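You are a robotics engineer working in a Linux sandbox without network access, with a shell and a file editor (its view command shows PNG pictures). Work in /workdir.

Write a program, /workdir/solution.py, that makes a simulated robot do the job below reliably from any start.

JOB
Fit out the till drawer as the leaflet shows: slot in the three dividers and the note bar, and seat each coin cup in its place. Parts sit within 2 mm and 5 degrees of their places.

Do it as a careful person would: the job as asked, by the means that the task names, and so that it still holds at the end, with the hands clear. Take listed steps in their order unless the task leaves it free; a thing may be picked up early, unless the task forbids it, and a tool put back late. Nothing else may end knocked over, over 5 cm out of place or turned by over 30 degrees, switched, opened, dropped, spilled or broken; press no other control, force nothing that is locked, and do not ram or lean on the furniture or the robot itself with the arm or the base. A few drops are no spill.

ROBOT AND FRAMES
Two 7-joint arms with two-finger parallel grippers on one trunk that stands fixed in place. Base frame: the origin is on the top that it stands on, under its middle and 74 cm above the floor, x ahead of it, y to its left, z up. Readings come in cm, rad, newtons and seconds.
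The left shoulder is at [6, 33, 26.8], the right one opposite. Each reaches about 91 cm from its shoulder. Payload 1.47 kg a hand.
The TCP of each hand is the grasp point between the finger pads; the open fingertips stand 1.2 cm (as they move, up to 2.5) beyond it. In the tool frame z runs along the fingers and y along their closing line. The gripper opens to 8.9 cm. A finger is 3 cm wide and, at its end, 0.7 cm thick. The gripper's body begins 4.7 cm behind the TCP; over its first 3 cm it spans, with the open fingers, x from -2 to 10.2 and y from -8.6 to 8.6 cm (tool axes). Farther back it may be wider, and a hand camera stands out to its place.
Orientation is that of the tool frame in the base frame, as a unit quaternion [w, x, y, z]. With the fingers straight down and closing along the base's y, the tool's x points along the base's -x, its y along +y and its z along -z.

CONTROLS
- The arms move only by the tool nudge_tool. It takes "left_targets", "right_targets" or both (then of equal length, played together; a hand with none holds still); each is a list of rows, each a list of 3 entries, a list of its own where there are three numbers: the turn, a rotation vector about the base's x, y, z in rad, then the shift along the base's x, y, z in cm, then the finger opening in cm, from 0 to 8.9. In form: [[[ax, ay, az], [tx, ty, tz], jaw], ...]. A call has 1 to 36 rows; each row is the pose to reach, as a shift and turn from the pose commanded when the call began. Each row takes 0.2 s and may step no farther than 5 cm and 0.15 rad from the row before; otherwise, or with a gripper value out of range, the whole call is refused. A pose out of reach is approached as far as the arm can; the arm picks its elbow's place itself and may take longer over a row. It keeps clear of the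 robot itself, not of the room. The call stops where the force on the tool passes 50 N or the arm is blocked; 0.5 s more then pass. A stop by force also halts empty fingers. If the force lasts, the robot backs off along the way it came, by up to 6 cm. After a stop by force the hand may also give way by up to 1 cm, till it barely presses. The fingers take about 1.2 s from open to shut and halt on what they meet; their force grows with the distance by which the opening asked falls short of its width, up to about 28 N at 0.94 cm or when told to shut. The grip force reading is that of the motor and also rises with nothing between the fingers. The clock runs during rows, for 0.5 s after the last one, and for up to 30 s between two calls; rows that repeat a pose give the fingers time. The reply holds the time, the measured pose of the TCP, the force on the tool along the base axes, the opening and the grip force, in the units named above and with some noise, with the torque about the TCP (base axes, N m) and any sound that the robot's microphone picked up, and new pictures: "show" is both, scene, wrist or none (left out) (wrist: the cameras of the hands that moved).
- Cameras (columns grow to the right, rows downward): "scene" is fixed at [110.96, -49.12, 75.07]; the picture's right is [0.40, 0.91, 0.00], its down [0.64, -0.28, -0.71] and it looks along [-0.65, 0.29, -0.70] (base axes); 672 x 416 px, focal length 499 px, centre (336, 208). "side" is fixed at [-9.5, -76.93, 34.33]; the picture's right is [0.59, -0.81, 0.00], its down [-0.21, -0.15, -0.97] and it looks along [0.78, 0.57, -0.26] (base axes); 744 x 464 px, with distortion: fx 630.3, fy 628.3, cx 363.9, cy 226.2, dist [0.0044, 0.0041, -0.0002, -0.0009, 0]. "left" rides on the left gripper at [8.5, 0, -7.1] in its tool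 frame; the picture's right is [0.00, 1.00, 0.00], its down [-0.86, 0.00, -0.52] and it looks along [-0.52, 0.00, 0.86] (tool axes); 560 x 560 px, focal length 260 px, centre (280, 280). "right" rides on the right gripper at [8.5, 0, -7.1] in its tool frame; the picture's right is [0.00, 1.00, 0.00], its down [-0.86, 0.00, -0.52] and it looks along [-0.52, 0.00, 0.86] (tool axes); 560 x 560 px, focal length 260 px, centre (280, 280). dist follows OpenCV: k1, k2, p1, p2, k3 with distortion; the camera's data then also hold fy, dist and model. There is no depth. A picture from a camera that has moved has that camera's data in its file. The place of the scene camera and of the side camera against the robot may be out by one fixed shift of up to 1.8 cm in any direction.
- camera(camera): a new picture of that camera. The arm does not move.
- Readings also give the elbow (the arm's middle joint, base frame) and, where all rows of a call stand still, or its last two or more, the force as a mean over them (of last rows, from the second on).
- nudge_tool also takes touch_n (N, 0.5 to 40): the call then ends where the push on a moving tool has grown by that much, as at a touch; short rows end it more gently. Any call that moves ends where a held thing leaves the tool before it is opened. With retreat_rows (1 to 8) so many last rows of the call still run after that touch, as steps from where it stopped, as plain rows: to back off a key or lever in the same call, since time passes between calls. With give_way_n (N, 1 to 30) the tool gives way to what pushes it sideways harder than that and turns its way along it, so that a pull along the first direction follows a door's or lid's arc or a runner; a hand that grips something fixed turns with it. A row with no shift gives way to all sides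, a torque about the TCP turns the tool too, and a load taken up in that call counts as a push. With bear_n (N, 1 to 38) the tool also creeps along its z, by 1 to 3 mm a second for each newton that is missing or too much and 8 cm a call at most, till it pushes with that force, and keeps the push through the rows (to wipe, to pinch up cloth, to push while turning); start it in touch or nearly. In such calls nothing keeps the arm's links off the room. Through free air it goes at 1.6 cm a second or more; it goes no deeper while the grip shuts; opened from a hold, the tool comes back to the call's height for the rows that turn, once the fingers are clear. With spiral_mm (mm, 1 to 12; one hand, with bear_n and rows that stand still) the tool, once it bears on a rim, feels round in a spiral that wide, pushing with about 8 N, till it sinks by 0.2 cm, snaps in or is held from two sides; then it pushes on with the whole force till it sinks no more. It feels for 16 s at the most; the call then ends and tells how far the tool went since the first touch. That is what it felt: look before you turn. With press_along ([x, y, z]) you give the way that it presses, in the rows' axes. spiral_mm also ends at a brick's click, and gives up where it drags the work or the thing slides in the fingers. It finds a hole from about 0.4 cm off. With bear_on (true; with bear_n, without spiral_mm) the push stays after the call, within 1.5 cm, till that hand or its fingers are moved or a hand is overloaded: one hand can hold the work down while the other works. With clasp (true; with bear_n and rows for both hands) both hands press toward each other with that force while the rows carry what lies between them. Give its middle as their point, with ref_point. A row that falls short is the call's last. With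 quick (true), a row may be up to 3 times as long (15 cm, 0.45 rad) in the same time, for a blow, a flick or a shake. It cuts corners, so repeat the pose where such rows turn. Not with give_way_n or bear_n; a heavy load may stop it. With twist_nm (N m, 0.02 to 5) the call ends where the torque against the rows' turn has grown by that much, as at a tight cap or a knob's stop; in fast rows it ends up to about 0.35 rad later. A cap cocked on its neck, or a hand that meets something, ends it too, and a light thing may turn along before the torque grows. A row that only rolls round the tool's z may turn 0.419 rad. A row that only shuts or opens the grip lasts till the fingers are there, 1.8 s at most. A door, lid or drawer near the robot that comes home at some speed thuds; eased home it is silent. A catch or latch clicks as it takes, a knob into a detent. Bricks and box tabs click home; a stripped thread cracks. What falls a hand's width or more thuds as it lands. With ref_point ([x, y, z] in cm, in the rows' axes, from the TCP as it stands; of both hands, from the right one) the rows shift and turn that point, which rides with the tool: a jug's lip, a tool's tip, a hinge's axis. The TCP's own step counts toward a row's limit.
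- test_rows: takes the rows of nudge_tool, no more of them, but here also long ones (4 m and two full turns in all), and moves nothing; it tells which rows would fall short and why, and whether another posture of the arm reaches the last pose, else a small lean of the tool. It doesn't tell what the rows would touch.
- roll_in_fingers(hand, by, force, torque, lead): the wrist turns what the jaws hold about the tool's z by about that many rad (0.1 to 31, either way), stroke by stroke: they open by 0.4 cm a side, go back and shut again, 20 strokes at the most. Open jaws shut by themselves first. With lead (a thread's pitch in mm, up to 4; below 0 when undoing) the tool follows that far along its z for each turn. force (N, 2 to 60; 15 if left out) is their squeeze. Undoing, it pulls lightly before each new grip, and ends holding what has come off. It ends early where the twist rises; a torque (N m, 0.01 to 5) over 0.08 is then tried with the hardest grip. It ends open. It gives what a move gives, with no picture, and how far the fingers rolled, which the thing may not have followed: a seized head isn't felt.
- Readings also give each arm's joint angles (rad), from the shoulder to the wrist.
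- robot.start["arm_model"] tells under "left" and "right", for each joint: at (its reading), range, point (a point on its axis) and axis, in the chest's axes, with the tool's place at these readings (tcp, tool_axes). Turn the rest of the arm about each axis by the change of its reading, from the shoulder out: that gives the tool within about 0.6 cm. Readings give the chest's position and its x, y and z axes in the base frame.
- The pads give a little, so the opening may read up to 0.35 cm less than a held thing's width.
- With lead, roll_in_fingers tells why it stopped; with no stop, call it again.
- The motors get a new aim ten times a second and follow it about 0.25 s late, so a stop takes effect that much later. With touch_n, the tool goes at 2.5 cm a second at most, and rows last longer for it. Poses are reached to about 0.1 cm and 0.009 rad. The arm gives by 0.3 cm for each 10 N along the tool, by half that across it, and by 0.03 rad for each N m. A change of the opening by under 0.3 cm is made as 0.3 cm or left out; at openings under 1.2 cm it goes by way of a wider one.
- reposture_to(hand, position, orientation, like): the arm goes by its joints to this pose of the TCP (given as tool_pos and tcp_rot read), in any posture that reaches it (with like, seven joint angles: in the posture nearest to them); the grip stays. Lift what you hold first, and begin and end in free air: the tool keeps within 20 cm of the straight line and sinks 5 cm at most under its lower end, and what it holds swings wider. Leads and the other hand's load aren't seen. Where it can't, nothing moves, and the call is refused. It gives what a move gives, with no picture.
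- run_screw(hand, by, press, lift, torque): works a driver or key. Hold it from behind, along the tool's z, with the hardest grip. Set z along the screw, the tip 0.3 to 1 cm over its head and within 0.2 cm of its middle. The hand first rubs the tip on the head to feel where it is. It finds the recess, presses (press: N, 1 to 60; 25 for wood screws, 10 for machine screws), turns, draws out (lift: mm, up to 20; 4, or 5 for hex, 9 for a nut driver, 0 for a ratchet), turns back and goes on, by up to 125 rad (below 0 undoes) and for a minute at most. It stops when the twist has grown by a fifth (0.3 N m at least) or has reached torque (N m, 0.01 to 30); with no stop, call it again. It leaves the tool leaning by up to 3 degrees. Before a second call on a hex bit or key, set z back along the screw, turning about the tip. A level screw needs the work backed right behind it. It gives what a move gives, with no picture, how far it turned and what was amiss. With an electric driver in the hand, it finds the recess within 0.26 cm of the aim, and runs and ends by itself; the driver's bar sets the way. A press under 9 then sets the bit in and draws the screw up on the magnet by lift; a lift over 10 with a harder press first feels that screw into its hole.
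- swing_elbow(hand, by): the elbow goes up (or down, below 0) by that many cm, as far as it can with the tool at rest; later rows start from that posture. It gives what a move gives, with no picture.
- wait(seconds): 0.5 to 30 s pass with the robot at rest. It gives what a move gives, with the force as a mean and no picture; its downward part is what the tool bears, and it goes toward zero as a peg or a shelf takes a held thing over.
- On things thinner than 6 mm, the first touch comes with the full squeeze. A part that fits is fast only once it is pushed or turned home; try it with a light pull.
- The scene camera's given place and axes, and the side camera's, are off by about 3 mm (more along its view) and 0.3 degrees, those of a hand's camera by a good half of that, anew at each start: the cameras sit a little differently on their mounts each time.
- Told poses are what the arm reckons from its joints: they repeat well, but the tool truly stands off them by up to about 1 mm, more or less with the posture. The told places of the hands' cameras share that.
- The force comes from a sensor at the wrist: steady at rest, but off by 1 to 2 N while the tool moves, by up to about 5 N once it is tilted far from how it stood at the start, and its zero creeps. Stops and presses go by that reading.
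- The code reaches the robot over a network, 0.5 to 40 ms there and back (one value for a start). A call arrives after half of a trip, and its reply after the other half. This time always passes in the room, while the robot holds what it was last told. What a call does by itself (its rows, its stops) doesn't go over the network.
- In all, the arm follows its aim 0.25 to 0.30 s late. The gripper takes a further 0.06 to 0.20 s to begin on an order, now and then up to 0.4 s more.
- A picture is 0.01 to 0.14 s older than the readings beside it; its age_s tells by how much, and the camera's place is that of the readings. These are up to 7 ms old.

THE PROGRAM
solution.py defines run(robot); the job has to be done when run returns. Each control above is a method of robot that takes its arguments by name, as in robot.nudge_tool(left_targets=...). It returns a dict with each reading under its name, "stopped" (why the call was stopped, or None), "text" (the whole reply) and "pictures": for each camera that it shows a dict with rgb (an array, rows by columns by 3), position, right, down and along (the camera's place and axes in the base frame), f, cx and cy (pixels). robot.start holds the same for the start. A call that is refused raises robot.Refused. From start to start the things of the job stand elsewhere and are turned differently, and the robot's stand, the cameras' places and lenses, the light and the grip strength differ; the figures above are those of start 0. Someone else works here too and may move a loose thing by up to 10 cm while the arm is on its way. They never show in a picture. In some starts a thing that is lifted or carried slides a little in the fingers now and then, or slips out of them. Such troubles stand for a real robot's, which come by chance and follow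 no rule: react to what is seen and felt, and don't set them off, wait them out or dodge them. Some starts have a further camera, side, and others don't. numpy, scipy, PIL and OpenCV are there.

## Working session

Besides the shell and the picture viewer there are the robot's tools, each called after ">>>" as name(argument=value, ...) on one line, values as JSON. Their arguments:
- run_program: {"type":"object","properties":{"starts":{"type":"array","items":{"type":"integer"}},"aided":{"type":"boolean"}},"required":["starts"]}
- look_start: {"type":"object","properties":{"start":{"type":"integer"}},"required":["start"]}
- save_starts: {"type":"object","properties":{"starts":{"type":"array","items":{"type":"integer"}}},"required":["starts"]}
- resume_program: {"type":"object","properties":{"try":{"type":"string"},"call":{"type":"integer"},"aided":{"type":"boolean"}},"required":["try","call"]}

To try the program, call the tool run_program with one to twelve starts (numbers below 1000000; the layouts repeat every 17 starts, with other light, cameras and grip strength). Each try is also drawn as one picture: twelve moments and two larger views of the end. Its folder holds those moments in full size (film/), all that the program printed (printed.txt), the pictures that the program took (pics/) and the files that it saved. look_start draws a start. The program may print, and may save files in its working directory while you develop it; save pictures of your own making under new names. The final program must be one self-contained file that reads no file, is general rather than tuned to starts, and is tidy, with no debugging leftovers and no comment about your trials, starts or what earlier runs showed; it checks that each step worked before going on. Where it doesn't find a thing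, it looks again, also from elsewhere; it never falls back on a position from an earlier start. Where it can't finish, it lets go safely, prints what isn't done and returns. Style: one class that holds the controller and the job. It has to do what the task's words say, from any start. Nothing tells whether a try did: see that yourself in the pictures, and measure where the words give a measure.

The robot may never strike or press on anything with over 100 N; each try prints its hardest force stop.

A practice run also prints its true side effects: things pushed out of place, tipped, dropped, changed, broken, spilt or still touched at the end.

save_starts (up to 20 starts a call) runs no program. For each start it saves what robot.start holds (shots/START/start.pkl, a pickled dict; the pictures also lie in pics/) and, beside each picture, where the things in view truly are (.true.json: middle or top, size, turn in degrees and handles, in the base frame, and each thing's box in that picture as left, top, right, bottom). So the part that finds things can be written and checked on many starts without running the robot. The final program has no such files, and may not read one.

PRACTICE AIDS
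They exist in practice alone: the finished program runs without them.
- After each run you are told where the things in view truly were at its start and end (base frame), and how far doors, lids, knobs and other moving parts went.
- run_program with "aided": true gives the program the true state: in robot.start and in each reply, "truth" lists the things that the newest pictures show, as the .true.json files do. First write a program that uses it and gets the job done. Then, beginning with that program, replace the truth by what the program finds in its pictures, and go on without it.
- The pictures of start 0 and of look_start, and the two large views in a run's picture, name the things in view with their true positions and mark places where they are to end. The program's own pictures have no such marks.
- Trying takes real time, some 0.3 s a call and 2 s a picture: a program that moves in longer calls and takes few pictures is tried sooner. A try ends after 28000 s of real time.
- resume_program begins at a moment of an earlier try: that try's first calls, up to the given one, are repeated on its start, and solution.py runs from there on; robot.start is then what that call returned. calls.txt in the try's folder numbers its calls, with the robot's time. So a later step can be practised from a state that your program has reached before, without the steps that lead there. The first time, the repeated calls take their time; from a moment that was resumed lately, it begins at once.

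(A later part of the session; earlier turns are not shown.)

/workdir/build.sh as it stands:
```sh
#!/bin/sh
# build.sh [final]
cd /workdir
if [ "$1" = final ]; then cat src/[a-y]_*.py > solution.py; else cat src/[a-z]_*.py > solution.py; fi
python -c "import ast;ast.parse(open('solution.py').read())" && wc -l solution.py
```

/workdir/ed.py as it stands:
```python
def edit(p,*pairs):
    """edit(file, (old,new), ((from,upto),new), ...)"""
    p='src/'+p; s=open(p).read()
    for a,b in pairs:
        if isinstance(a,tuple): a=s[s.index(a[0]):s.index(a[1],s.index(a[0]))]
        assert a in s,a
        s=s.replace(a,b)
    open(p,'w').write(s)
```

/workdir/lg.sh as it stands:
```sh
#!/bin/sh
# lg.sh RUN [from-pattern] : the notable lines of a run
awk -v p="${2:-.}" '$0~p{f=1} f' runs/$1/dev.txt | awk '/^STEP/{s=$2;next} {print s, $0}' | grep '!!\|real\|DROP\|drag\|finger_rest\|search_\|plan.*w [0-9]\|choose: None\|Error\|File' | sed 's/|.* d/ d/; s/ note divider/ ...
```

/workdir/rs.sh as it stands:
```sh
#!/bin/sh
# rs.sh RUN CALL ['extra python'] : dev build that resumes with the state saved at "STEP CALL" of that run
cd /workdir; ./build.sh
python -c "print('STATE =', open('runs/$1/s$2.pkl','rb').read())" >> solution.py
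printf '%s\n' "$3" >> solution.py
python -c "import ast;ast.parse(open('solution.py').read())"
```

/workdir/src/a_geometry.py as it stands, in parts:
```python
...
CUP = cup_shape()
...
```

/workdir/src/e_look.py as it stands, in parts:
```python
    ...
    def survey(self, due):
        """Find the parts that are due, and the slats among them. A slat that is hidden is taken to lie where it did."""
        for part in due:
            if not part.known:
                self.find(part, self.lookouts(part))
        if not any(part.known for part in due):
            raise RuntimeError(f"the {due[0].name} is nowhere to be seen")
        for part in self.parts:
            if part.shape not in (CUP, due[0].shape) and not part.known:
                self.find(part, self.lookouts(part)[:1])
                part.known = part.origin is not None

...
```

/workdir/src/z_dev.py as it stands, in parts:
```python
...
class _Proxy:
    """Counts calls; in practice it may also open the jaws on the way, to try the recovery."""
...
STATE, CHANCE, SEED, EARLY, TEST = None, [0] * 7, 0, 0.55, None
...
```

```bash
cd /workdir && cat src/d_motion.py src/z_dev.py
```

```text
# ------------------------------------------------------------------------------------ the robot

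class TillFitter:
    """Controls the robot and does the job. A step that goes wrong raises RuntimeError."""

    def __init__(self, robot):
        self.robot = robot
        self.reading = robot.start
        self.shoulder = {hand: np.add(robot.start["chest position"], robot.start["arm_model"][hand]["point"][0])
                         for hand in ("left", "right")}
        self.jaw = dict.fromkeys(self.shoulder, JAW_OPEN)
        self.mount = {hand: SimpleNamespace(pose=np.eye(4), gain=np.ones(3)) for hand in self.shoulder}
        self.aim = {hand: self.tool(hand) for hand in self.shoulder}
        self.held = {}
        self.drawer, self.rack = make_part("drawer", DRAWER), make_part("rack", RACK)
        self.parts = make_parts()
        self.lookout_views = {}
        self.attempts = []
        self.calibrated = False

    # ---- moving

    def tool(self, hand="right"):
        w, x, y, z = self.reading[hand + "_tcp_rot"]
        return make_pose(self.reading[hand + "_tool_pos"], Rotation.from_quat([x, y, z, w]).as_rotvec())

    def width(self, hand="right"):
        return self.reading[hand + "_width"]

    def nudge(self, poses, hand="right", **options):
        """Play one call's poses. Tells whether they ran to their end, and notices a lost part.

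        The arm scatters about the commanded pose, from which the rows count, so that is kept in aim.
        """
        rows = [difference(pose, self.aim[hand]) for pose in poses]
        targets = [[turn.tolist(), shift.tolist(), float(self.jaw[hand])] for shift, turn in rows]
        self.reading = self.robot.nudge_tool(**{hand + "_targets": targets}, **options)
        shift, turn = difference(self.tool(hand), poses[-1])
        arrived = self.reading["stopped"] is None and np.linalg.norm(shift) < 0.25 and np.linalg.norm(turn) < 0.02
        self.aim[hand] = moved(poses[-1], 0.15 * shift, 0.15 * turn) if arrived else self.tool(hand)
        for holder, hold in list(self.held.items()):
            hold.part.pose = self.tool(holder) @ hold.grip
            if self.width(holder) < 0.7 * hold.width:
                del self.held[holder]
                hold.part.known = False
                raise RuntimeError(f"the {hold.part.name} slipped out of the fingers")
        return self.reading["stopped"] is None

    def wrist_roll(self, pose, hand="right"):
        """Roughly the last joint's angle at this pose."""
        return wrap(np.pi - self.yaw(pose) + heading(pose[:3, 3] - self.shoulder[hand]))

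    @staticmethod
    def yaw(pose):
        """The heading in which the camera looks once the tool's lean is taken out."""
        w, _, _, z = np.roll(Rotation.from_matrix(pose[:3, :3] @ np.diag([-1, 1, -1])).as_quat(), 1)
        return 2 * np.arctan2(z, w)

    def path(self, start, goal, hand, step):
        """Poses along the straight way, which turns the way round that the wrist allows."""
        swing = wrap(heading(goal[:3, 3] - self.shoulder[hand]) - heading(start[:3, 3] - self.shoulder[hand]))
        spin = self.wrist_roll(start, hand) - self.wrist_roll(goal, hand) + swing
        shift, lean = difference(moved(goal, turn=-spin * UP), start)
        count = int(np.ceil(max(np.linalg.norm(shift) / step, (abs(spin) + np.linalg.norm(lean)) / 0.13, 1)))
        return [moved(moved(start, shift * share, lean * share), turn=spin * share * UP)
                for share in np.arange(1, count + 1) / count]

    def follow(self, poses, hand="right", **options):
        """Go through the poses. Tells whether nothing stopped the hand."""
        return all(self.nudge(poses[first:first + 22], hand, **options) for first in range(0, len(poses), 22))

    def move(self, *goals, hand="right", step=3.5):
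        """Go through free air by way of the goals."""
        poses = [self.aim[hand]]
        for goal in goals:
            poses += self.path(poses[-1], goal, hand, step)
        free = self.follow(poses[1:] + poses[-1:], hand)
        shift, turn = difference(goals[-1], self.tool(hand))
        if not free or np.linalg.norm(shift) > 0.8 or np.linalg.norm(turn) > 0.04:
            raise RuntimeError(f"the {hand} hand did not get to {goals[-1][:3, 3].round(1)}")

    def route(self, start, goal, load):
        """Poses that lead to the goal high enough for the right hand and its load to pass over everything.

        load is the corners, in the tool frame, of what the hand carries. That turns only once it is under way.
        """
        held = [hold.part for hold in self.held.values()]
        top = max([FITTED_TOP, *(top_of(thing) for thing in self.known() if not any(thing is part for part in held))])

        def raised(pose):
            lifts = [0, top + 1.1 - hand_corners(pose, self.width())[:, 2].min(), *(top + 3.4 - transform(pose, load)[:, 2])]
            return moved(pose, max(lifts) * UP)

        first, last = raised(start), raised(goal)
        under_way = [raised(moved(first, 0.25 * difference(last, first)[0]))] if len(load) else []
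        return [first, *under_way, last, goal]

    def load(self):
        hold = self.held.get("right")
        return transform(hold.grip, hold.part.shape.corners) if hold else np.zeros((0, 3))

    def travel(self, goal):
        self.move(*self.route(self.aim["right"], goal, self.load()))

    def feel_to(self, goal, force, step=0.4, hand="right"):
        """Go to the goal slowly, stopping at a touch. Gives how far the hand is still from it."""
        poses = self.path(self.aim[hand], goal, hand, step)
        self.follow(poses + poses[-1:], hand, touch_n=force)
        return np.linalg.norm(difference(goal, self.tool(hand))[0])

    def set_jaw(self, opening, hand="right"):
        self.jaw[hand] = opening
        self.nudge([self.aim[hand]], hand)

    def awkwardness(self, pose, hand="right"):
        """Zero at a pose that the arm takes with ease, growing to one at its limits."""
        x, y, along = transform(inverse(backed(pose, -FLANGE_IN_TOOL)), self.shoulder[hand])
        stretch = np.hypot(along, np.hypot(x, y) - 7.6)
        return max(0, (stretch - 57) / 6.5, (21 - stretch) / 6, (abs(self.wrist_roll(pose, hand)) - 2.0) / 0.75)

    def overhang(self, pose):
        """How far the hand reaches past the work into the room that the leaning leaflet may take up."""
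        edge = max(transform(thing.pose, thing.shape.corners)[:, 1].max() for thing in (self.drawer, *self.known()))
        return max(0, (hand_corners(pose, 2) @ (0, 1, -0.4)).max() - edge - 2)

    def reachable(self, *goals, hand="right"):
        """Whether the arm can go by way of the goals without swinging toward the leaflet between them."""
        poses = [self.aim[hand]]
        for goal in goals:
            poses += self.path(poses[-1], goal, hand, 100)[::-5][::-1]
        if max(map(self.overhang, poses)) > max(map(self.overhang, (poses[0], *goals))) + 2:
            return False
        rows, last = [], np.zeros(3)
        for shift, turn in (difference(pose, poses[0]) for pose in poses[1:]):
            last = min(turn, turn - 2 * np.pi * unit(turn), key=lambda way: np.linalg.norm(way - last))
            rows.append([last.tolist(), shift.tolist(), self.jaw[hand]])
        return "every row is in reach" in self.robot.test_rows(**{hand + "_targets": rows})["text"]

    def rise(self, height, hand="right"):
        """Lift the hand to the height, or as far as it gets."""
        start = self.aim[hand]
        self.follow(self.path(start, moved(start, max(height - start[2, 3], 0.1) * UP), hand, 2.5), hand)

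    def untwist(self):
        """Give the right arm the posture that suits the whole table, if it has strayed from it."""
        joints = self.reading["right_joint angles"]
        if abs(joints[2]) > 0.7 or abs(joints[4]) > 1.3 or joints[5] < 0 or \
                abs(joints[6] - self.wrist_roll(self.tool())) > 1:
            self.rise(27)
            self.reading = self.robot.reposture_to(hand="right", position=[48, -25, 28], orientation=[0, 1, 0, 0],
                                                   like=[0, 0, 0, 1.7, 0, 1.4, 0])
            self.aim["right"] = self.tool()

    def park_left(self):
        self.jaw["left"] = 0
        self.move(hand_pose((34, 12, 36), 0), hand="left")

    def bring_left(self):
        """Bring the left camera to where it sees the drawer and keeps off the right hand. Tells whether it could."""
        def cost(option):
            pose, bearing, distance = option
            crowding = max(0, 17 - hands_apart(pose, self.tool()))
            return abs(bearing - 2.35) + 0.06 * distance + self.overhang(pose) + 0.3 * crowding

        middle = self.drawer.pose[:3, 3] + 30 * UP
        options = [(viewing_pose(middle + far * direction(bearing), bearing - np.pi + 0.45, 0.25), bearing, far)
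                   for bearing, far in product((2.1, 2.35, 2.6, 2.85), (26, 30, 34, 38))]
        for pose, *_ in sorted(options, key=cost):
            if self.reachable(moved(pose, 2 * unit(middle - pose[:3, 3])), pose, hand="left"):
                self.move(pose, hand="left")
                return True
        return False



# ---- development hook (not part of the final program)
import pickle as _pk, time as _time, traceback as _tb
np.set_printoptions(precision=3, suppress=True, linewidth=200)
_LOG = open('dev.txt', 'w')
def dbg(*a):
    print(*a, file=_LOG, flush=True)
def _fmt(t): return f"{middle_of(t).round(2)} {Rotation.from_matrix(t.pose[:3,:3]).as_euler('xyz',True).round(1)}"
def _hook(name, after):
    old = getattr(TillFitter, name, None)
    if old is None: return
    def new(self, *a, **k):
        try:
            r = old(self, *a, **k)
        except RuntimeError as e:
            if not getattr(e, 'told', 0): dbg(f"[{self.reading['clock']:.0f}] !! {name}: {e} | {self.reading['stopped']} w {self.width()} {self.tool()[:3,3]} {self.reading['right_joint angles']} {_dump(self, _LAST[-2:], 'drawer')}"); e.told = 1
            raise
        s = after(self, r, *a, **k)
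        if s: dbg(f"[{self.reading['clock']:.0f}] {name}: {s}")
        return r
    setattr(TillFitter, name, new)
_N = [0]; _LAST = []
def _dump(self, views, tag):
    _N[0] += 1
    vs = [copy(v) for v in views]
    for v in vs: v.rgb = cv2.imencode('.jpg', v.rgb.clip(0, 255).round().astype(np.uint8), [1, 97, cv2.IMWRITE_JPEG_SAMPLING_FACTOR, cv2.IMWRITE_JPEG_SAMPLING_FACTOR_444])[1]
    _pk.dump((tag, vs, [(t.name, t.pose, 0, t.known) for t in (self.drawer, *self.parts, self.rack)]), open(f'd{_N[0]:03d}.pkl', 'wb'))
    return f"d{_N[0]}"
def _held(self, views, part, *a, **k):
    place = min(part.places, key=lambda p: apart(part.shape, part.pose, self.drawer.pose @ p))
    o = offset(part.pose, self.drawer.pose @ place)
    return (f"{_dump(self, views, part.name)} off {(o[:3]*10).round(2)} {(o[3:]*1e3).round(1)} ag",
            *[f"{agreement([v], t, self.known()):.2f}" for v in views for t in (part, self.drawer)],
            f"grip {self.held['right'].grip[:3,3].round(2)}")
_hook('measure_held', lambda *a, **k: ' '.join(_held(*a, **k)))
_hook('calibrate', lambda s, r: f"{_fmt(s.drawer)} mount {(offset(s.mount['right'].pose, np.eye(4))*[10,10,10,1e3,1e3,1e3]).round(1)}")
for _n in ('search_slat', 'search_cup'): _hook(_n, lambda s, r, part, spot: f"{part.name} {tuple(map(int,spot))} {r[0]:.2f} {_fmt(SimpleNamespace(shape=part.shape,pose=r[1]))}" + (' '+_dump(s, [v for k,v in s.lookout_views.items() if k[0]==spot], part.name) if r[0] < .86 or len(s.lookout_views)>2 else ''))
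_hook('find_rack', lambda s, r: f"{_fmt(s.rack)} {[int(p.known) for p in s.parts]}")
_hook('seat_error', lambda s, r, views, part: f"{part.name} {r:.2f} {agreement(views, part, s.known()):.2f} n{len(views)}")
_hook('choose', lambda s, r, goals: f"{None if r is None else r[:3,3].round(1)}")
_hook('finger_rest', lambda s, r, part, shift: f"{shift.round(1)} {None if r is None else r[:3,3].round(1)}")
_hook('drag', lambda s, r, part: f"{part.name} F {s.reading['right_wrist_force']}")
_hook('set_jaw', lambda s, r, o, hand='right': f"{hand} {o:.1f} -> {s.width(hand)} F {s.reading['right_wrist_force']} {s.reading['left_wrist_force']}")
_hook('confirm', lambda s, views, part: f"{part.name} {_fmt(part)} {agreement(views, part, s.known()):.2f} {_dump(s, views, part.name)}")
_hook('bring_left', lambda s, r: f"{r} {s.tool('left')[:3,3]} apart {hands_apart(s.tool(), s.tool('left')):.1f}")
_hook('plan', lambda s, r, part, *a: f"{part.name} " + ("None" if r is None else f"tool {r.tool[:3,3].round(1)} z {r.tool[:3,2].round(2)} w {r.width:.1f}/{r.opening:.1f}"))
_hook('feel_to', lambda s, r, *a, **k: f"short {r:.2f} F {s.reading['right_wrist_force']} T {s.reading['right_ft_torque']} w {s.width()} {(s.reading['stopped'] or '')[:22]}")
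_hook('line_up', lambda s, r, *a: f"aim err {(np.concatenate(difference(s.tool(), s.aim['right']))*[10,10,10,1e3,1e3,1e3]).round(1)}")
_hook('look', lambda s, r, *a, **k: _LAST.__setitem__(slice(None), _LAST[-1:] + [r]))
_hook('travel', lambda s, r, goal: f"{goal[:3,3].round(0)} {np.round(s.reading['right_joint angles'],1)} roll {s.wrist_roll(goal):.1f}")
for _n in ('take', 'insert', 'survey', 'find_drawer', 'move', 'nudge', 'next_step', 'recover', 'grip', 'check_seats', 'hand_to_left', 'take_from_left'): _hook(_n, lambda *a, **k: None)

class _Proxy:
    """Counts calls; in practice it may also open the jaws on the way, to try the recovery."""
    def __init__(s, r):
        s.r, s.n, s.f, s.drops = r, 0, None, []
    def __getattr__(s, name):
        a = getattr(s.r, name)
        if name in ('start', 'Refused'): return a
        def call(**k):
            s.n += 1
            return a(**k)
        return call
    def nudge_tool(s, **k):
        hold = s.f.held.get('right'); rows = k.get('right_targets'); s.n += 1
        if hold and rows and [p is hold.part for p in s.f.parts].index(True) in s.drops and len(rows) > 5 and 'touch_n' not in k and np.linalg.norm(rows[-1][1][:2]) > 6:
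            s.drops.remove([p is hold.part for p in s.f.parts].index(True))
            n = int(s.rng.choice([1, 2, 2, 3, 3, 4]) if s.rng.random() < EARLY else s.rng.integers(4, len(rows)))
            rows = [list(r) for r in (rows + rows[-1:] * 3)[:n + 3]]
            for r in rows[n:]: r[2] = min(hold.width + 1.5, 8.9)
            dbg(f'DROP {hold.part.name} at row {n} of {len(k["right_targets"])}')
            s.r.nudge_tool(right_targets=rows); s.n += 1
            return dict(s.r.nudge_tool(right_targets=[[[0, 0, 0], [0, 0, 0], 0]]), stopped='dropped')
        return s.r.nudge_tool(**k)
def _things(f): return (f.drawer, f.rack, *f.parts)
def _save(f):
    st = {k: v for k, v in vars(f).items() if k not in ('robot', 'drawer', 'rack', 'parts', 'held', 'lookout_views')}
    st['reading'] = {k: v for k, v in f.reading.items() if k != 'pictures'}
    held = {h: {**vars(o), 'part': [p is o.part for p in f.parts].index(True)} for h, o in f.held.items()}
    _pk.dump((st, [{k: v for k, v in vars(t).items() if k not in ('shape', 'places', 'homes')} for t in _things(f)], held, f.robot.n), open(f's{f.robot.n}.pkl', 'wb'))
    dbg(f'STEP {f.robot.n}')
def _load(f, blob):
    st, things, held, f.robot.n = _pk.loads(blob)
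    vars(f).update(st)
    for t, d in zip(_things(f), things): vars(t).update(d)
    for t in _things(f):
        if t.origin is None and t.pose[:3, 3].any(): t.origin = t.pose[:3, 3]
    f.held = {h: SimpleNamespace(**{**o, 'part': f.parts[o['part']]}) for h, o in held.items()}
_step = TillFitter.next_step
TillFitter.next_step = lambda f: (_save(f), _step(f))[1]
STATE, CHANCE, SEED, EARLY, TEST = None, [0] * 7, 0, 0.55, None
def snapshot(f, name, cam='scene'):
    cv2.imwrite(name + '.jpg', np.asarray(f.robot.camera(camera=cam)['pictures'][cam]['rgb'])[:, :, ::-1])
def run(robot):
    t0 = _time.time()
    try:
        r = _Proxy(robot)
        if STATE:
            robot.start.update({**_pk.loads(STATE)[0]['reading'], 'arm_model': {h: {'point': [[6, y, 0]]} for h, y in (('left', 33), ('right', -33))}})
        f = r.f = TillFitter(r)
        if STATE: _load(f, STATE)
        r.rng = np.random.default_rng(int(abs(np.sum(f.reading['right_joint angles'])) * 1e4) + (0 if STATE else int(np.asarray(robot.start['pictures']['scene']['rgb']).sum())) + SEED)
        r.drops = [i for i in range(7) if r.rng.random() < CHANCE[i]]
        TEST(f) if TEST else f.run()
    except Exception:
        dbg(_tb.format_exc()); print('CRASH')
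    dbg('real', round(_time.time() - t0), 'cpu', round(_time.process_time()))
```

```bash
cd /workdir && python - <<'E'
from ed import edit
edit('e_look.py',("if part.shape not in (CUP, due[0].shape) and not part.known:","if not part.known and part.shape is not CUP and part.shape is not due[0].shape:"))
E
grep -n "part.shape is not due" src/e_look.py; cat src/b_vision.py
```

```text
162:            if not part.known and part.shape is not CUP and part.shape is not due[0].shape:
# ------------------------------------------------------------------------------------- pictures

def make_view(picture, mount, hands, slack):
    """A picture with its camera.

    The camera truly stands at told @ mount.pose @ sway: the mount's error is shared by all the
    camera's pictures, and the sway is the arm's error in this one, of about the size of slack.
    hands lists the (pose, boxes) of the grippers that may hide things.
    """
    told = make_pose(picture["position"])
    told[:3, :3] = Rotation.from_matrix(np.stack([picture[k] for k in ("right", "down", "along")], 1)).as_matrix()
    return SimpleNamespace(rgb=cv2.GaussianBlur(np.asarray(picture["rgb"], np.float32), (0, 0), 0.6),
                           focal=picture["f"], centre=np.array([picture["cx"], picture["cy"]]) - 0.5,
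                           told=told, mount=mount, sway=np.eye(4), hands=hands, slack=slack)


def camera_pose(view):
    return view.told @ view.mount.pose @ view.sway


def project(view, points):
    local = transform(inverse(camera_pose(view)), points)
    return view.centre + view.focal * local[..., :2] / np.maximum(local[..., 2:], 1e-3)


def point_at_height(view, pixel, z):
    camera = camera_pose(view)
    ray = camera[:3, :3] @ np.append((pixel - view.centre) / view.focal, 1)
    return camera[:3, 3] + ray * (z - camera[2, 3]) / min(ray[2], -1e-3)


def sample(image, pixels):
    """The image's values at a grid (rows, columns, 2) of pixel positions."""
    pixels = np.clip(pixels, -1e4, 1e4).astype(np.float32)
    return cv2.remap(image, pixels, None, cv2.INTER_CUBIC, borderMode=cv2.BORDER_REPLICATE)


def in_sight(view, points, solids):
    """Which points lie in the picture with none of the solids, (pose, boxes), in front of them."""
    pixels = project(view, points)
    seen = np.all((pixels > 3) & (pixels < np.array(view.rgb.shape[1::-1]) - 4), axis=1)
    eye = camera_pose(view)[:3, 3]
    for grow, group in ((0.1, view.hands), (-0.004, solids)):
        for pose, boxes in group:
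            start = transform(inverse(pose), eye)
            rays = transform(inverse(pose), points[seen]) - start + 1e-9
            enter, leave = 0.0, 1.0
            for axis in range(3):
                a = (boxes[:, 0, axis] - grow - start[axis]) / rays[:, axis, None]
                b = (boxes[:, 1, axis] + grow - start[axis]) / rays[:, axis, None]
                enter, leave = np.maximum(enter, np.minimum(a, b)), np.minimum(leave, np.maximum(a, b))
            seen[seen] = ~np.any(enter < leave, axis=1)
    return seen


def solids_of(things):
    return [(thing.pose, thing.shape.boxes) for thing in things]


def edge_points(view, thing, others):
    """Points along the thing's edges that the view can show, a few pixels apart."""
    edges = thing.shape.edges
    ends = project(view, transform(thing.pose, edges))
    lengths = np.linalg.norm(ends[:, 1] - ends[:, 0], axis=1)
    counts = np.minimum(np.ceil((lengths - 3) / 4), 120).astype(int).clip(0)
    edge = np.repeat(np.arange(len(edges)), counts)
    share = np.concatenate([(np.arange(n) + 1) / (n + 1) for n in counts])[:, None]
    along = edges[edge, 1] - edges[edge, 0]
    local = edges[edge, 0] + share * along
    world = transform(thing.pose, local)
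    seen = in_sight(view, world, solids_of([thing, *(t for t in others if t is not thing)]))
    local, along, edge = local[seen], along[seen], edge[seen]
    pixels = project(view, transform(thing.pose, local))
    tangent = unit(project(view, transform(thing.pose, local + 0.01 * unit(along))) - pixels)
    normal = tangent[:, ::-1] * (1, -1)
    a, b = cKDTree(pixels).query_pairs(4.0, output_type="ndarray").T
    gap = np.abs(np.sum((pixels[a] - pixels[b]) * normal[a], axis=1))
    merged = (edge[a] != edge[b]) & (np.abs(np.sum(normal[a] * normal[b], axis=1)) > 0.9) & (gap < 2.8)
    crowded = np.zeros(len(pixels), bool)
    crowded[a[merged]] = crowded[b[merged]] = True
    return SimpleNamespace(local=local, pixels=pixels, tangent=tangent, normal=normal, edge=edge, crowded=crowded,
                           weight=np.where(crowded, 0.3, 1.0) / np.sqrt(np.bincount(edge)[edge] + 4))


def edge_profiles(view, points, reach):
    """Steps along the points' normals, the contrast across them there, and where it peaks as an edge does."""
    steps = np.arange(-reach - 1, reach + 1.01, 0.5)
    line = points.pixels[:, None] + steps[:, None] * points.normal[:, None]
    before, middle, after = (sample(view.rgb, line + k * points.tangent[:, None]) for k in (-1, 0, 1))
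    profile = (before + middle + after) / 3
    across = np.linalg.norm(profile[:, 2:] - profile[:, :-2], axis=2)
    askew = np.linalg.norm(after - before, axis=2)[:, 2:-2] / 2
    left, peak, right = across[:, :-2], across[:, 1:-1], across[:, 2:]
    noise = 3.0 + 0.02 * profile[:, 2:-2].mean(axis=2)
    valid = (peak >= left) & (peak > right) & (peak > noise) & (askew < 0.6 * peak)
    return steps[2:-2] + 0.25 * valid * (right - left) / np.maximum(2 * peak - left - right, 1e-6), peak * valid


def edge_misses(view, points, reach):
    """For each point: how far along its normal the picture's edge lies (nan if none), and its contrast."""
    steps, contrast = edge_profiles(view, points, reach)
    best = np.arange(len(steps)), np.argmax(np.sqrt(contrast) * np.exp(-(steps / reach) ** 2), axis=1)
    return np.where(contrast[best] > 0, steps[best], np.nan), contrast[best]


def level_moves(span, swing):
    """The ways in which a thing slides and turns on the level, as shifts and turns."""
    return np.array([(span, 0, 0, 0, 0, 0), (0, span, 0, 0, 0, 0), (0, 0, 0, 0, 0, swing)], float)


def snap(views, thing, others, moves):
    """Move the thing, by up to each of three moves, to where the most of its edges meet those of the pictures."""
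    middle = transform(thing.pose, thing.shape.middle)
    sizes = np.linalg.norm(moves * np.repeat([1, thing.shape.high[0] / 2], 3), axis=1)
    grid = np.array(list(product(*(np.linspace(-1, 1, 2 * min(int(size / 0.07), 12) + 3) for size in sizes))))
    score = -1e-3 * np.abs(grid).sum(axis=1)
    for view in views:
        points = edge_points(view, thing, others)
        if len(points.local):
            world = transform(thing.pose, points.local)
            ways = [0.01 * (move[:3] + np.cross(move[3:], world - middle)) for move in moves]
            slopes = [np.sum((project(view, world + way) - points.pixels) * points.normal, axis=1) for way in ways]
            steps = np.float32(grid) @ np.float32(slopes) * 100
            reach = np.ceil(np.abs(steps).max())
            contrast = edge_profiles(view, points, reach)[1]
            merit = cv2.GaussianBlur(contrast / (contrast + 10), (9, 1), 2.0) * points.weight[:, None]
            score += merit[np.arange(len(merit)), np.int32(2 * (steps + reach) + 0.5)].sum(axis=1)
    best = grid[score.argmax()] @ moves
    thing.pose = moved(turned(thing.pose, middle, best[3:]), best[:3])


def fit(views, loose, others=(), reaches=(3, 3, 2, 1.5, 1.5), calibrate=False):
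    """Move things until their edges lie on those in the pictures.

    loose lists (thing, spread): how far the thing may be off its present pose, as six numbers in
    its own axes. The others only hide edges. The views' sway is fitted along, and with calibrate
    also the mount of the first view's camera.
    """
    things = [thing for thing, _ in loose]
    unknowns = [(thing, "pose", thing.pose, spread) for thing, spread in loose]
    unknowns += [(view, "sway", np.eye(4), np.repeat([view.slack, view.slack / 40], 3)) for view in views]
    if calibrate:
        unknowns.append((views[0].mount, "pose", np.eye(4), np.repeat([0.2, 0.005], 3)))
    stiffness = 1 / np.concatenate([spread for *_, spread in unknowns]) ** 2
    for reach in reaches:
        matrix = np.diag(stiffness)
        pull = -stiffness * np.concatenate([offset(getattr(o, name), prior) for o, name, prior, _ in unknowns])
        for (i, thing), (j, view) in product(enumerate(things), enumerate(views)):
            points = edge_points(view, thing, (*things, *others))
            if not len(points.local):
                continue
            miss, contrast = edge_misses(view, points, reach)
            relative = inverse(camera_pose(view)) @ thing.pose
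            seen = transform(relative, points.local)
            slope = np.c_[points.normal, -np.sum(points.normal * seen[:, :2], axis=1) / seen[:, 2]]
            slope *= view.focal / seen[:, 2:]
            own = slope @ relative[:3, :3]
            rows = np.zeros((len(miss), len(unknowns), 6))
            rows[:, i] = np.c_[own, np.cross(points.local, own)]
            rows[:, len(things) + j] = -np.c_[slope, np.cross(seen, slope)]
            if calibrate and view.mount is views[0].mount:
                rows[:, -1] = rows[:, len(things) + j]
            rows = rows.reshape(len(miss), -1)
            weight = np.isfinite(miss) * np.where(points.crowded, 0.1, 1.0) * np.minimum(contrast / 20, 1)
            miss = np.nan_to_num(miss)
            weight /= (1 + (miss / (0.4 * reach)) ** 2) ** 2
            weight /= 0.1 + (0.01 + (0.012 * view.focal / seen[:, 2]) ** 2) * np.bincount(points.edge)[points.edge]
            matrix += rows.T @ (rows * weight[:, None])
            pull += rows.T @ (weight * miss)
        for (owner, name, _, _), step in zip(unknowns, np.linalg.solve(matrix, pull).reshape(-1, 6)):
            setattr(owner, name, getattr(owner, name) @ make_pose(step[:3], step[3:]))


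def agreement(views, thing, others=()):
    """The share of the thing's edges that the pictures bear out; short edges count nearly as long ones."""
    found = total = 0.0
    for view in views:
        points = edge_points(view, thing, others)
        if len(points.local):
            miss, _ = edge_misses(view, points, 1.5)
            found += points.weight[np.abs(miss) < np.where(points.crowded, 1.6, 0.9)].sum()
            total += points.weight.sum()
    return found / (total + 1.0)


def best_match(views, thing, others, poses, moves, spread):
    """Fit the thing from each of the poses. Gives the best agreement and the pose that has it."""
    others, best = [other for other in others if other is not thing], (0.0, thing.pose)
    for pose in poses:
        trial, trial_views = copy(thing), [copy(view) for view in views]
        trial.pose = pose
        snap(trial_views, trial, others, moves)
        fit(trial_views, [(trial, spread)], others)
        best = max(best, (agreement(trial_views, trial, others), trial.pose), key=lambda match: match[0])
    return best


def track(views, thing, others, moves, spread):
    """Fit a thing that should be where it was. It is taken to have moved only if that fits clearly better."""
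    kept = best_match(views, thing, others, [thing.pose], 0.15 * moves, spread)
    shifted = best_match(views, thing, others, [thing.pose], moves, np.multiply(spread, (3, 1, 3, 1, 3, 1)))
    return shifted if shifted[0] > kept[0] + 0.1 else kept


def register(view, thing, others):
    """Set the view's sway so that the picture's thing lies on the known one. Gives their agreement."""
    starts = [moved(thing.pose, rise * UP) for rise in (0, -0.35, 0.35)]
    rigid = copy(view)
    rigid.slack = 1e-3
    score, seen = best_match([rigid], thing, others, starts, level_moves(0.9, 0.02), np.repeat([0.3, 0.008], 3))
    view.sway = inverse(view.told @ view.mount.pose) @ thing.pose @ inverse(seen) @ camera_pose(view)
    return score
```

```bash
cd /workdir && cat src/c_search.py; for s in 0 12 15; do echo "== $s"; ./lg.sh 024_start$s | grep 'DROP\|!!' | head -14; done
```

```text
def pictured_plane(view, z, centre, half, cell, known):
    """The picture laid onto a square of the level plane at height z: colours, points, and which are of use.

    Those on the hands and on the edges of known things are of no use in a search.
    """
    steps = np.arange(-half, half, cell)
    points = np.stack([*np.meshgrid(steps + centre[0], steps + centre[1]), np.full((len(steps),) * 2, z)], -1)
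    pixels = project(view, points)
    free = np.ones(view.rgb.shape[:2], np.float32)
    for thing in known:
        for pixel in edge_points(view, thing, known).pixels:
            cv2.circle(free, np.int32(pixel.round()).tolist(), 3, 0, -1)
    useful = in_sight(view, points.reshape(-1, 3), ()).reshape(points.shape[:2]) & (sample(free, pixels) > 0.5)
    return sample(view.rgb, pixels), points, useful


def outline_matches(view, shape, centre, half, known, count, cell=0.25):
    """The likeliest poses, up to a half turn, of a shape that stands on the table, by the edges of its top."""
    level = shape.edges[0, 0, 2]
    edges = shape.edges[np.all(shape.edges[..., 2] == level, axis=1), :, :2]
    radius = np.linalg.norm(edges, axis=2).max()
    image, points, useful = pictured_plane(view, level, centre, half + radius, cell, known)
    image = 100 * np.log(image.clip(0) + 25)
    gradient = np.stack([cv2.Sobel(image, cv2.CV_32F, *order) / 8 for order in ((1, 0), (0, 1))], -1)
    energy = np.sum(gradient ** 2, axis=(2, 3)) + 1e-6
    strength = cv2.erode(useful.astype(np.float32), None) * energy / (energy + 40)
    reach = int(radius / cell) + 2
    best, best_yaw = np.zeros_like(strength), np.zeros_like(strength)
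    lengths = np.abs(edges[:, 1] - edges[:, 0])
    for yaw in np.arange(0, np.pi, min(0.35 / radius, 0.1)):
        axes = np.array([[np.cos(yaw), np.sin(yaw)], [-np.sin(yaw), np.cos(yaw)]], np.float32)
        score = 0
        for axis in (0, 1):
            stencil = np.zeros((2 * reach + 1,) * 2, np.uint8)
            lines = (edges[lengths.argmax(axis=1) == axis] @ axes / cell + reach) * 16
            cv2.polylines(stencil, np.int32(lines.round()), False, 255, 1, cv2.LINE_AA, 4)
            square = np.sum(np.tensordot(gradient, axes[1 - axis], 1) ** 2, axis=2) / energy
            stencil = stencil.astype(np.float32) * lengths[:, axis].sum() / max(stencil.sum(), 1)
            score += cv2.filter2D(strength * square ** 4, -1, stencil, borderType=cv2.BORDER_CONSTANT)
        best_yaw[score > best] = yaw
        best = np.maximum(best, score)
    poses = []
    for _ in range(count):
        peak = np.unravel_index(best.argmax(), best.shape)
        poses.append(make_pose((*points[peak][:2], 0), best_yaw[peak] * UP))
        best[np.linalg.norm(points - points[peak], axis=2) < 1.5] = 0
    return poses


def edge_maps(view, known):
    """For each of 12 directions, how clearly each pixel lies on an edge that runs that way and is no known thing's."""
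    image = 100 * np.log(view.rgb.clip(0) + 25)
    gradient = np.stack([cv2.Sobel(image, cv2.CV_32F, *order) / 8 for order in ((1, 0), (0, 1))], -1)
    energy = np.sum(gradient ** 2, axis=(2, 3)) + 1e-6
    grid = np.moveaxis(np.indices(view.rgb.shape[:2])[::-1, ::4, ::4], 0, -1)
    rays = np.concatenate([(grid - view.centre) / view.focal, np.ones_like(grid[..., :1])], -1)
    clear = in_sight(view, transform(camera_pose(view), 30 * rays).reshape(-1, 3), ()).reshape(grid.shape[:2])
    strength = cv2.resize(np.float32(clear), view.rgb.shape[1::-1]) * energy / (energy + 30)
    explained = [edge_points(view, thing, known) for thing in known]
    maps = []
    for angle in np.arange(12) * np.pi / 12:
        normal = np.float32([-np.sin(angle), np.cos(angle)])
        maps.append(strength * (np.sum((gradient @ normal) ** 2, axis=2) / energy) ** 5)
        for points in explained:
            along = np.abs(points.normal @ normal) > 0.93
            for pixel, tangent in zip(points.pixels[along], points.tangent[along]):
                cv2.line(maps[-1], *np.int32([pixel - 3 * tangent + 0.5, pixel + 3 * tangent + 0.5]).tolist(), 0, 3)
    return np.stack(maps)


def line_support(view, maps, lines, count):
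    """How well the edge maps bear out each of the lines (..., 2, 3), tried at so many points."""
    start, end = np.moveaxis(project(view, lines).clip(-1e4, 1e4), -2, 0)
    way = np.int32(np.arctan2(*np.moveaxis(end - start, -1, 0)[::-1]) % np.pi * 12 / np.pi + 0.5) % 12
    pixels = start[..., None, :] + (np.arange(count)[:, None] + 0.5) / count * (end - start)[..., None, :]
    pixels = np.int32(pixels + 0.5).clip(0, np.array(maps.shape[:0:-1]) - 1)
    return maps[way[..., None], pixels[..., 1], pixels[..., 0]].mean(axis=-1)


def straight_edges(views, maps, count):
    """The clearest long straight edges in space that lie near the table, each as its two ends."""
    levels = np.arange(-0.1, 11, 0.15)
    found = []
    for view, own in zip(views, maps):
        for channel in cv2.split(np.uint8(np.sqrt(255 * view.rgb.clip(0, 255)))):
            segments = cv2.createLineSegmentDetector().detect(channel)[0].reshape(-1, 2, 2)
            for segment in segments[np.linalg.norm(segments[:, 0] - segments[:, 1], axis=1) > 40]:
                ends = [point_at_height(view, pixel, levels[:, None]) for pixel in segment]
                lines = np.stack(np.broadcast_arrays(ends[0][:, None], ends[1]), 2).reshape(-1, 2, 3)
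                length = np.linalg.norm(lines[:, 1] - lines[:, 0], axis=1)
                fitting = (np.abs(lines[:, 1, 2] - lines[:, 0, 2]) < 0.5 * length) & (length > 4) & (length < 25)
                if fitting.any() and line_support(view, own, lines[0], 12) > 0.4:
                    support = sum(line_support(*pair, lines[fitting], 8) for pair in zip(views, maps))
                    found.append((support.max() + 0.05 * length[fitting][support.argmax()], lines[fitting][support.argmax()]))
    edges = []
    for _, line in sorted(found, key=lambda edge: -edge[0]):
        if all(np.linalg.norm(np.cross(line - a, unit(b - a)), axis=1).max() > 0.3 for a, b in edges):
            edges.append(line)
    return edges[:count]


def box_support(views, maps, shape, poses):
    """How well the edge maps bear out the shape's outer box at each of the poses."""
    pairs = np.array([(a, a + step) for step in (1, 2, 4) for a in range(8) if not a & step])
    edges = shape.corners[pairs]
    lines = np.einsum("nij,ekj->neki", poses[:, :3, :3], edges) + poses[:, None, None, :3, 3]
    outward = np.sign(edges.mean(axis=1) - shape.middle)
    score = -10.0 * (lines[..., 2].min(axis=(1, 2)) < -0.5)
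    for view, own in zip(views, maps):
        eye = np.einsum("nji,nj->ni", poses[:, :3, :3], camera_pose(view)[:3, 3] - poses[:, :3, 3])
        facing = np.any((eye[:, None] - edges[:, 0]) * outward > 0, axis=2)
        score += (facing * (line_support(view, own, lines, 14) - 0.15)) @ np.linalg.norm(edges[:, 1] - edges[:, 0], axis=1) ** 0.7
    return score


def slat_matches(views, shape, known, count):
    """The likeliest poses of a slat's outer box, with one of its long edges on a straight edge of the views.

    It is tried flat, on edge and at the slant that fits best.
    """
    maps = [edge_maps(view, known) for view in views]
    rolls = np.array([[make_pose(turn=(roll, 0, 0)) @ make_pose((0, side * shape.high[1], 0))
                       for roll in np.arange(160) * np.pi / 80] for side in (1, -1)])
    shifts = np.array([make_pose((x, 0, 0)) for x in np.arange(-10, 10, 0.12)])
    matches = []
    for start, end in straight_edges(views, maps, 16):
        along = unit(end - start)
        line = make_pose((start + end) / 2, heading(along) * UP) @ make_pose(turn=(0, -np.arcsin(along[2]), 0))
        for rolled in line @ rolls:
            for pose in (rolled[box_support(views, maps, shape, rolled).argmax()], *rolled[::40]):
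                support = box_support(views, maps, shape, pose @ shifts)
                best = pose @ shifts[support.argmax()]
                if buried(shape, best, known) < 0.15:
                    matches.append((support.max() - 5 * hovers(shape, best, known), best))
    return list(islice(distinct(shape, [pose for _, pose in sorted(matches, key=lambda match: -match[0])]), count))


def distinct(shape, poses):
    """The poses without those in which the shape fills about the same box as in an earlier one."""
    kept = []
    for pose in poses:
        if all(min(apart(shape, flip, other) for flip in flips(shape, pose)) > 0.4 for other in kept):
            kept.append(pose)
            yield pose


def has_colour(rgb, colour):
    """Which of the white-balanced colours are those of the cup of that colour."""
    hue, saturation, value = np.moveaxis(cv2.cvtColor(np.float32(rgb).clip(0, 255), cv2.COLOR_RGB2HSV), -1, 0)
    middle, tolerance, least = CUP_HUES[colour]
    return (np.abs((hue - middle + 180) % 360 - 180) < tolerance * saturation) & (saturation > least) & (value > 12)


def colour_patches(view, colour):
    """Outlines of the patches of a cup's colour that could, by their size, be the most of a cup."""
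    mask = has_colour(view.rgb * view.mount.gain, colour).astype(np.uint8)
    mask = cv2.morphologyEx(cv2.morphologyEx(mask, cv2.MORPH_OPEN, None), cv2.MORPH_CLOSE, np.ones((5, 5)))
    patches = []
    for contour in cv2.findContours(mask, cv2.RETR_EXTERNAL, cv2.CHAIN_APPROX_SIMPLE)[0]:
        pixels = contour[:, 0].astype(float)
        spot = point_at_height(view, (pixels.min(0) + pixels.max(0)) / 2, CUP_RIM)
        depth = transform(inverse(camera_pose(view)), spot)[2]
        if depth < 60 and 12 < cv2.contourArea(contour) * (depth / view.focal) ** 2 < 110:
            patches.append(SimpleNamespace(view=view, pixels=pixels, spot=spot))
    return patches


def cup_rests(tilts, heights):
    """Poses of a cup's middle when it is tipped by each of the tilts, to all sides, over ground of each height."""
    turns = [tilt * direction(yaw) for tilt in tilts for yaw in np.arange(8 if tilt else 1) * np.pi / 4]
    return [grounded(CUP, make_pose(turn=turn), height) @ make_pose(CUP.middle) for turn in turns for height in heights]


def patch_matches(views, colour, rests, freedom):
    """Poses of a cup whose outlines are those of the coloured patches, within freedom of one of the rests."""
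    ways = np.array([(np.cos(a), np.sin(a)) for a in np.arange(0, 2 * np.pi, np.pi / 16)])
    corners = np.unique(CUP.edges.reshape(-1, 3), axis=0)
    patches = [colour_patches(view, colour) for view in views]
    for patch in sum(patches, []):
        extents = patch.pixels @ ways.T
        beyond = patch.pixels[extents.argmax(axis=0)] + 3 * ways
        patch.extent = extents.max(axis=0) + 1
        patch.whole = in_sight(patch.view, np.array([point_at_height(patch.view, p, CUP_RIM) for p in beyond]), ())
    matches = []
    for group in product(*(found or [None] for found in patches)):
        group = [patch for patch in group if patch]
        if not group or np.ptp([patch.spot for patch in group], axis=0).max() > 5:
            continue

        def misses(change, start):
            points = transform(moved(start, change[:3], change[3:]), corners - CUP.middle)
            gaps = [(project(p.view, points) @ ways.T).max(axis=0) - p.extent for p in group]
            gaps = [np.where(p.whole, gap, np.minimum(gap, 0)) for p, gap in zip(group, gaps)]
            return np.concatenate([*gaps, change / (3, 3, 5 * freedom, freedom, freedom, 3)])

        spot = np.mean([patch.spot for patch in group], axis=0) * (1, 1, 0)
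        for rest, yaw in product(rests, np.arange(4) * np.pi / 4):
            start = moved(rest, spot - rest[:3, 3] * (1, 1, 0)) @ make_pose(turn=yaw * UP)
            result = least_squares(misses, np.zeros(6), loss="soft_l1", ftol=1e-3, max_nfev=25, args=(start,))
            matches.append((result.cost / len(group), moved(start, result.x[:3], result.x[3:]) @ make_pose(-CUP.middle)))
    poses = []
    for _, pose in sorted(matches, key=lambda match: match[0]):
        if all(cKDTree(transform(other, corners)).query(transform(pose, corners))[0].max() > 0.4 for other in poses):
            poses.append(pose)
    return poses


== 0
54 DROP first note at row 3 of 22
54 [95] !! nudge: the first note slipped out of the fingers  d9
69 [345] !! find: the note bar is nowhere to be seen  d24
155 [589] !! find: the note bar is nowhere to be seen  d39
240 [814] !! find: the note bar is nowhere to be seen  d52
314 [1067] !! find: the note bar is nowhere to be seen  d67
400 [1327] !! find: the note bar is nowhere to be seen  d82
486 [1574] !! find: the note bar is nowhere to be seen  d96
566 [1791] !! find: the note bar is nowhere to be seen  d111
652 [2025] !! find: the note bar is nowhere to be seen  d126
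738 [2261] !! find: the note bar is nowhere to be seen  d139
== 12
24 [58] !! nudge: the coin divider slipped out of the fingers  d3
79 DROP first note at row 13 of 15
79 [150] !! nudge: the first note slipped out of the fingers  d13
103 [261] !! insert: the first note would not go in  d37
177 [323] !! insert: the first note would not go in  d58
250 [371] !! insert: the first note would not go in  d72
302 [420] !! insert: the first note would not go in  d88
561 DROP yellow cup at row 2 of 15
561 [730] !! nudge: the yellow cup slipped out of the fingers  d133
611 [809] !! nudge: the blue cup slipped out of the fingers  d144
647 [884] !! confirm: the red cup is not where it was  d152
== 15
86 DROP second note at row 4 of 20
86 [131] !! nudge: the second note slipped out of the fingers  d17
135 [244] !! measure_held: the second note can't be made out in the fingers  d25
146 [306] !! insert: the second note would not go in  d39
279 DROP yellow cup at row 10 of 15
279 [432] !! nudge: the yellow cup slipped out of the fingers  d56
339 DROP red cup at row 14 of 22
339 [548] !! nudge: the red cup slipped out of the fingers  d68
```

```bash
cd /workdir && for s in 0 12 15; do echo "== $s"; ls runs/024_start$s/s*.pkl | sed 's/.*\/s//; s/.pkl//' | sort -n | head -40 | tr '\n' ' '; echo; done; ./rs.sh 024_start0 54 'CHANCE=[0]*7'; grep -n "STEP" runs/024_start0/dev.txt | head -12; sed -n 50,70p runs/024_start0/calls.txt | cut -c1-140
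```

```text
== 0
0 12 16 24 44 54 60 62 66 69 146 148 152 155 230 232 236 240 305 307 311 314 391 393 397 400 477 479 483 486 557 559 563 566 643 645 649 652 729 731 
== 12
0 12 16 24 29 31 35 43 51 71 79 85 87 91 94 103 175 177 248 250 300 302 358 360 434 438 467 475 486 499 519 528 548 552 561 567 569 573 577 581 
== 15
0 12 16 24 44 52 78 86 92 94 98 101 109 122 135 144 146 196 198 231 237 245 265 269 279 285 287 291 301 305 313 326 339 347 349 359 373 382 395 403 
1765 solution.py
1:STEP 0
6:STEP 12
10:STEP 16
17:STEP 24
32:STEP 44
39:STEP 54
43:STEP 60
45:STEP 62
49:STEP 66
52:STEP 69
103:STEP 146
105:STEP 148
50 85.7 s nudge_tool
51 89.4 s nudge_tool
52 89.4 s camera
53 90.9 s nudge_tool
54 92.4 s nudge_tool
55 92.4 s test_rows
56 94.1 s nudge_tool
57 95.2 s nudge_tool
58 96.0 s nudge_tool
59 96.7 s nudge_tool
60 97.6 s nudge_tool
61 101.2 s nudge_tool
62 101.2 s camera
63 108.0 s nudge_tool
64 108.0 s camera
65 111.7 s nudge_tool
66 111.8 s camera
67 123.5 s nudge_tool
68 124.4 s nudge_tool
69 124.4 s camera
70 141.3 s nudge_tool
```

```bash
cd /workdir && cat > rs.sh <<'E'
#!/bin/sh
# rs.sh 'RUN:CALL RUN:CALL ..' ['extra python'] : dev build that resumes with the state saved at "STEP CALL" of those runs
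cd /workdir; ./build.sh
python - "$1" >> solution.py <<'P'
import sys
print('STATES =', [open('runs/%s/s%s.pkl' % tuple(a.split(':')), 'rb').read() for a in sys.argv[1].split()])
P
printf '%s\n' "$2" >> solution.py
python -c "import ast;ast.parse(open('solution.py').read())"
E
python - <<'E'
from ed import edit
edit('z_dev.py',("STATE, CHANCE, SEED, EARLY, TEST = None,","STATES, CHANCE, SEED, EARLY, TEST = None,"),
("        r = _Proxy(robot)\n","        r = _Proxy(robot)\n        STATE = STATES and min(STATES, key=lambda b: abs(_pk.loads(b)[0]['reading']['clock'] - robot.start.get('clock', 0)) + np.abs(np.subtract(_pk.loads(b)[0]['reading']['right_joint angles'], robot.start.get('right_joint angles', 0))).sum())\n"))
E
./rs.sh '024_start0:60 024_start12:85 024_start15:92'
```

```text
1766 solution.py
```

>>> resume_program(try="024_start0", call=60)

```text
start 0: the program ran to its end; ended at 448 s after 225 calls; force stops 0; side effects: none; picture: runs/025_start0/film.png
truly, at the start (base frame, cm): till drawer middle [54.9, -18.0, 2.8], turned -1.0 degrees; walnut coin divider middle [27.0, -21.8, 2.9], turned 96.0 degrees; birch note divider middle [22.7, -22.2, 2.9], turned 96.0 degrees; birch note divider middle [31.3, -21.3, 2.9], turned -84.0 degrees; walnut note bar middle [35.7, -20.8, 3.5], turned 96.0 degrees; red coin cup middle [82.4, -12.1, 3.6], turned -40.0 degrees; yellow coin cup middle [75.1, -31.6, 3.6], turned 71.0 degrees; blue coin cup middle [77.8, -21.0, 3.6], turned 1.0 degrees; till drawer leaflet middle [55.3, 13.0, 13.3], turned -3.0 degrees; divider parts board middle [29.2, -21.5, 1.3], turned 6.0 degrees
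truly, at the end (base frame, cm): till drawer middle [55.0, -18.0, 2.8], turned -1.0 degrees; walnut coin divider middle [54.9, -22.2, 2.9], turned -1.0 degrees; birch note divider middle [51.1, -17.0, 2.9], turned 89.0 degrees; birch note divider middle [58.9, -17.1, 2.9], turned 89.0 degrees; walnut note bar middle [55.0, -13.0, 5.2], turned 179.0 degrees; red coin cup middle [47.1, -25.2, 3.0], turned 179.0 degrees; yellow coin cup middle [55.0, -25.3, 3.0], turned -1.0 degrees; blue coin cup middle [62.7, -25.4, 3.0], turned -1.0 degrees; coin cup board middle [77.8, -21.0, 0.6], turned 1.0 degrees; till drawer leaflet middle [55.3, 13.0, 13.3], turned -3.0 degrees; divider parts board middle [29.2, -21.5, 1.3], turned 6.0 degrees
```

>>> resume_program(try="024_start12", call=85)

```text
start 12: the program ran to its end; ended at 353 s after 124 calls; force stops 0; side effects: none; picture: runs/026_start12/film.png
truly, at the start (base frame, cm): till drawer middle [54.8, -14.5, 2.8], turned -177.0 degrees; walnut coin divider middle [26.3, -22.5, 2.9], turned 85.0 degrees; birch note divider middle [22.0, -22.2, 2.9], turned 85.0 degrees; birch note divider middle [30.6, -22.9, 2.9], turned -95.0 degrees; walnut note bar middle [35.0, -23.2, 3.5], turned 85.0 degrees; red coin cup middle [82.8, -14.5, 3.6], turned -164.0 degrees; yellow coin cup middle [75.5, -35.8, 3.6], turned 128.0 degrees; blue coin cup middle [74.3, -24.8, 3.6], turned -66.0 degrees; coin cup board middle [77.6, -22.7, 0.6], turned 0.0 degrees; till drawer leaflet middle [51.5, 13.8, 13.3], turned -7.0 degrees; divider parts board middle [28.5, -22.7, 1.3], turned -5.0 degrees
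truly, at the end (base frame, cm): till drawer middle [54.8, -14.6, 2.8], turned -177.0 degrees; walnut coin divider middle [54.5, -10.3, 2.9], turned -177.0 degrees; birch note divider middle [50.9, -15.7, 2.9], turned -86.0 degrees; birch note divider middle [40.2, -14.2, 1.3], turned -87.0 degrees; walnut note bar middle [35.0, -23.3, 3.5], turned 90.0 degrees; red coin cup middle [82.8, -14.5, 3.6], turned -164.0 degrees; yellow coin cup middle [75.5, -35.8, 3.6], turned 128.0 degrees; blue coin cup middle [74.3, -24.8, 3.6], turned -66.0 degrees; divider parts board middle [28.4, -22.7, 1.3], turned -4.0 degrees; till drawer leaflet middle [51.5, 13.8, 13.3], turned -7.0 degrees; coin cup board middle [77.6, -22.7, 0.6], turned 0.0 degrees
row 1 steps farther than a row can; nothing moved
the left hand did not get to [34. 12. 36.]
the left hand did not get to [34. 12. 36.]
the left hand did not get to [34. 12. 36.]
the left hand did not get to [34. 12. 36.]
the left hand did not get to [34. 12. 36.]
the left hand did not get to [34. 12. 36.]
the left hand did not get to [34. 12. 36.]
the left hand did not get to [34. 12. 36.]
the left hand did not get to [34. 12. 36.]
Not done: second note divider, note bar, red cup, yellow cup, blue cup
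```

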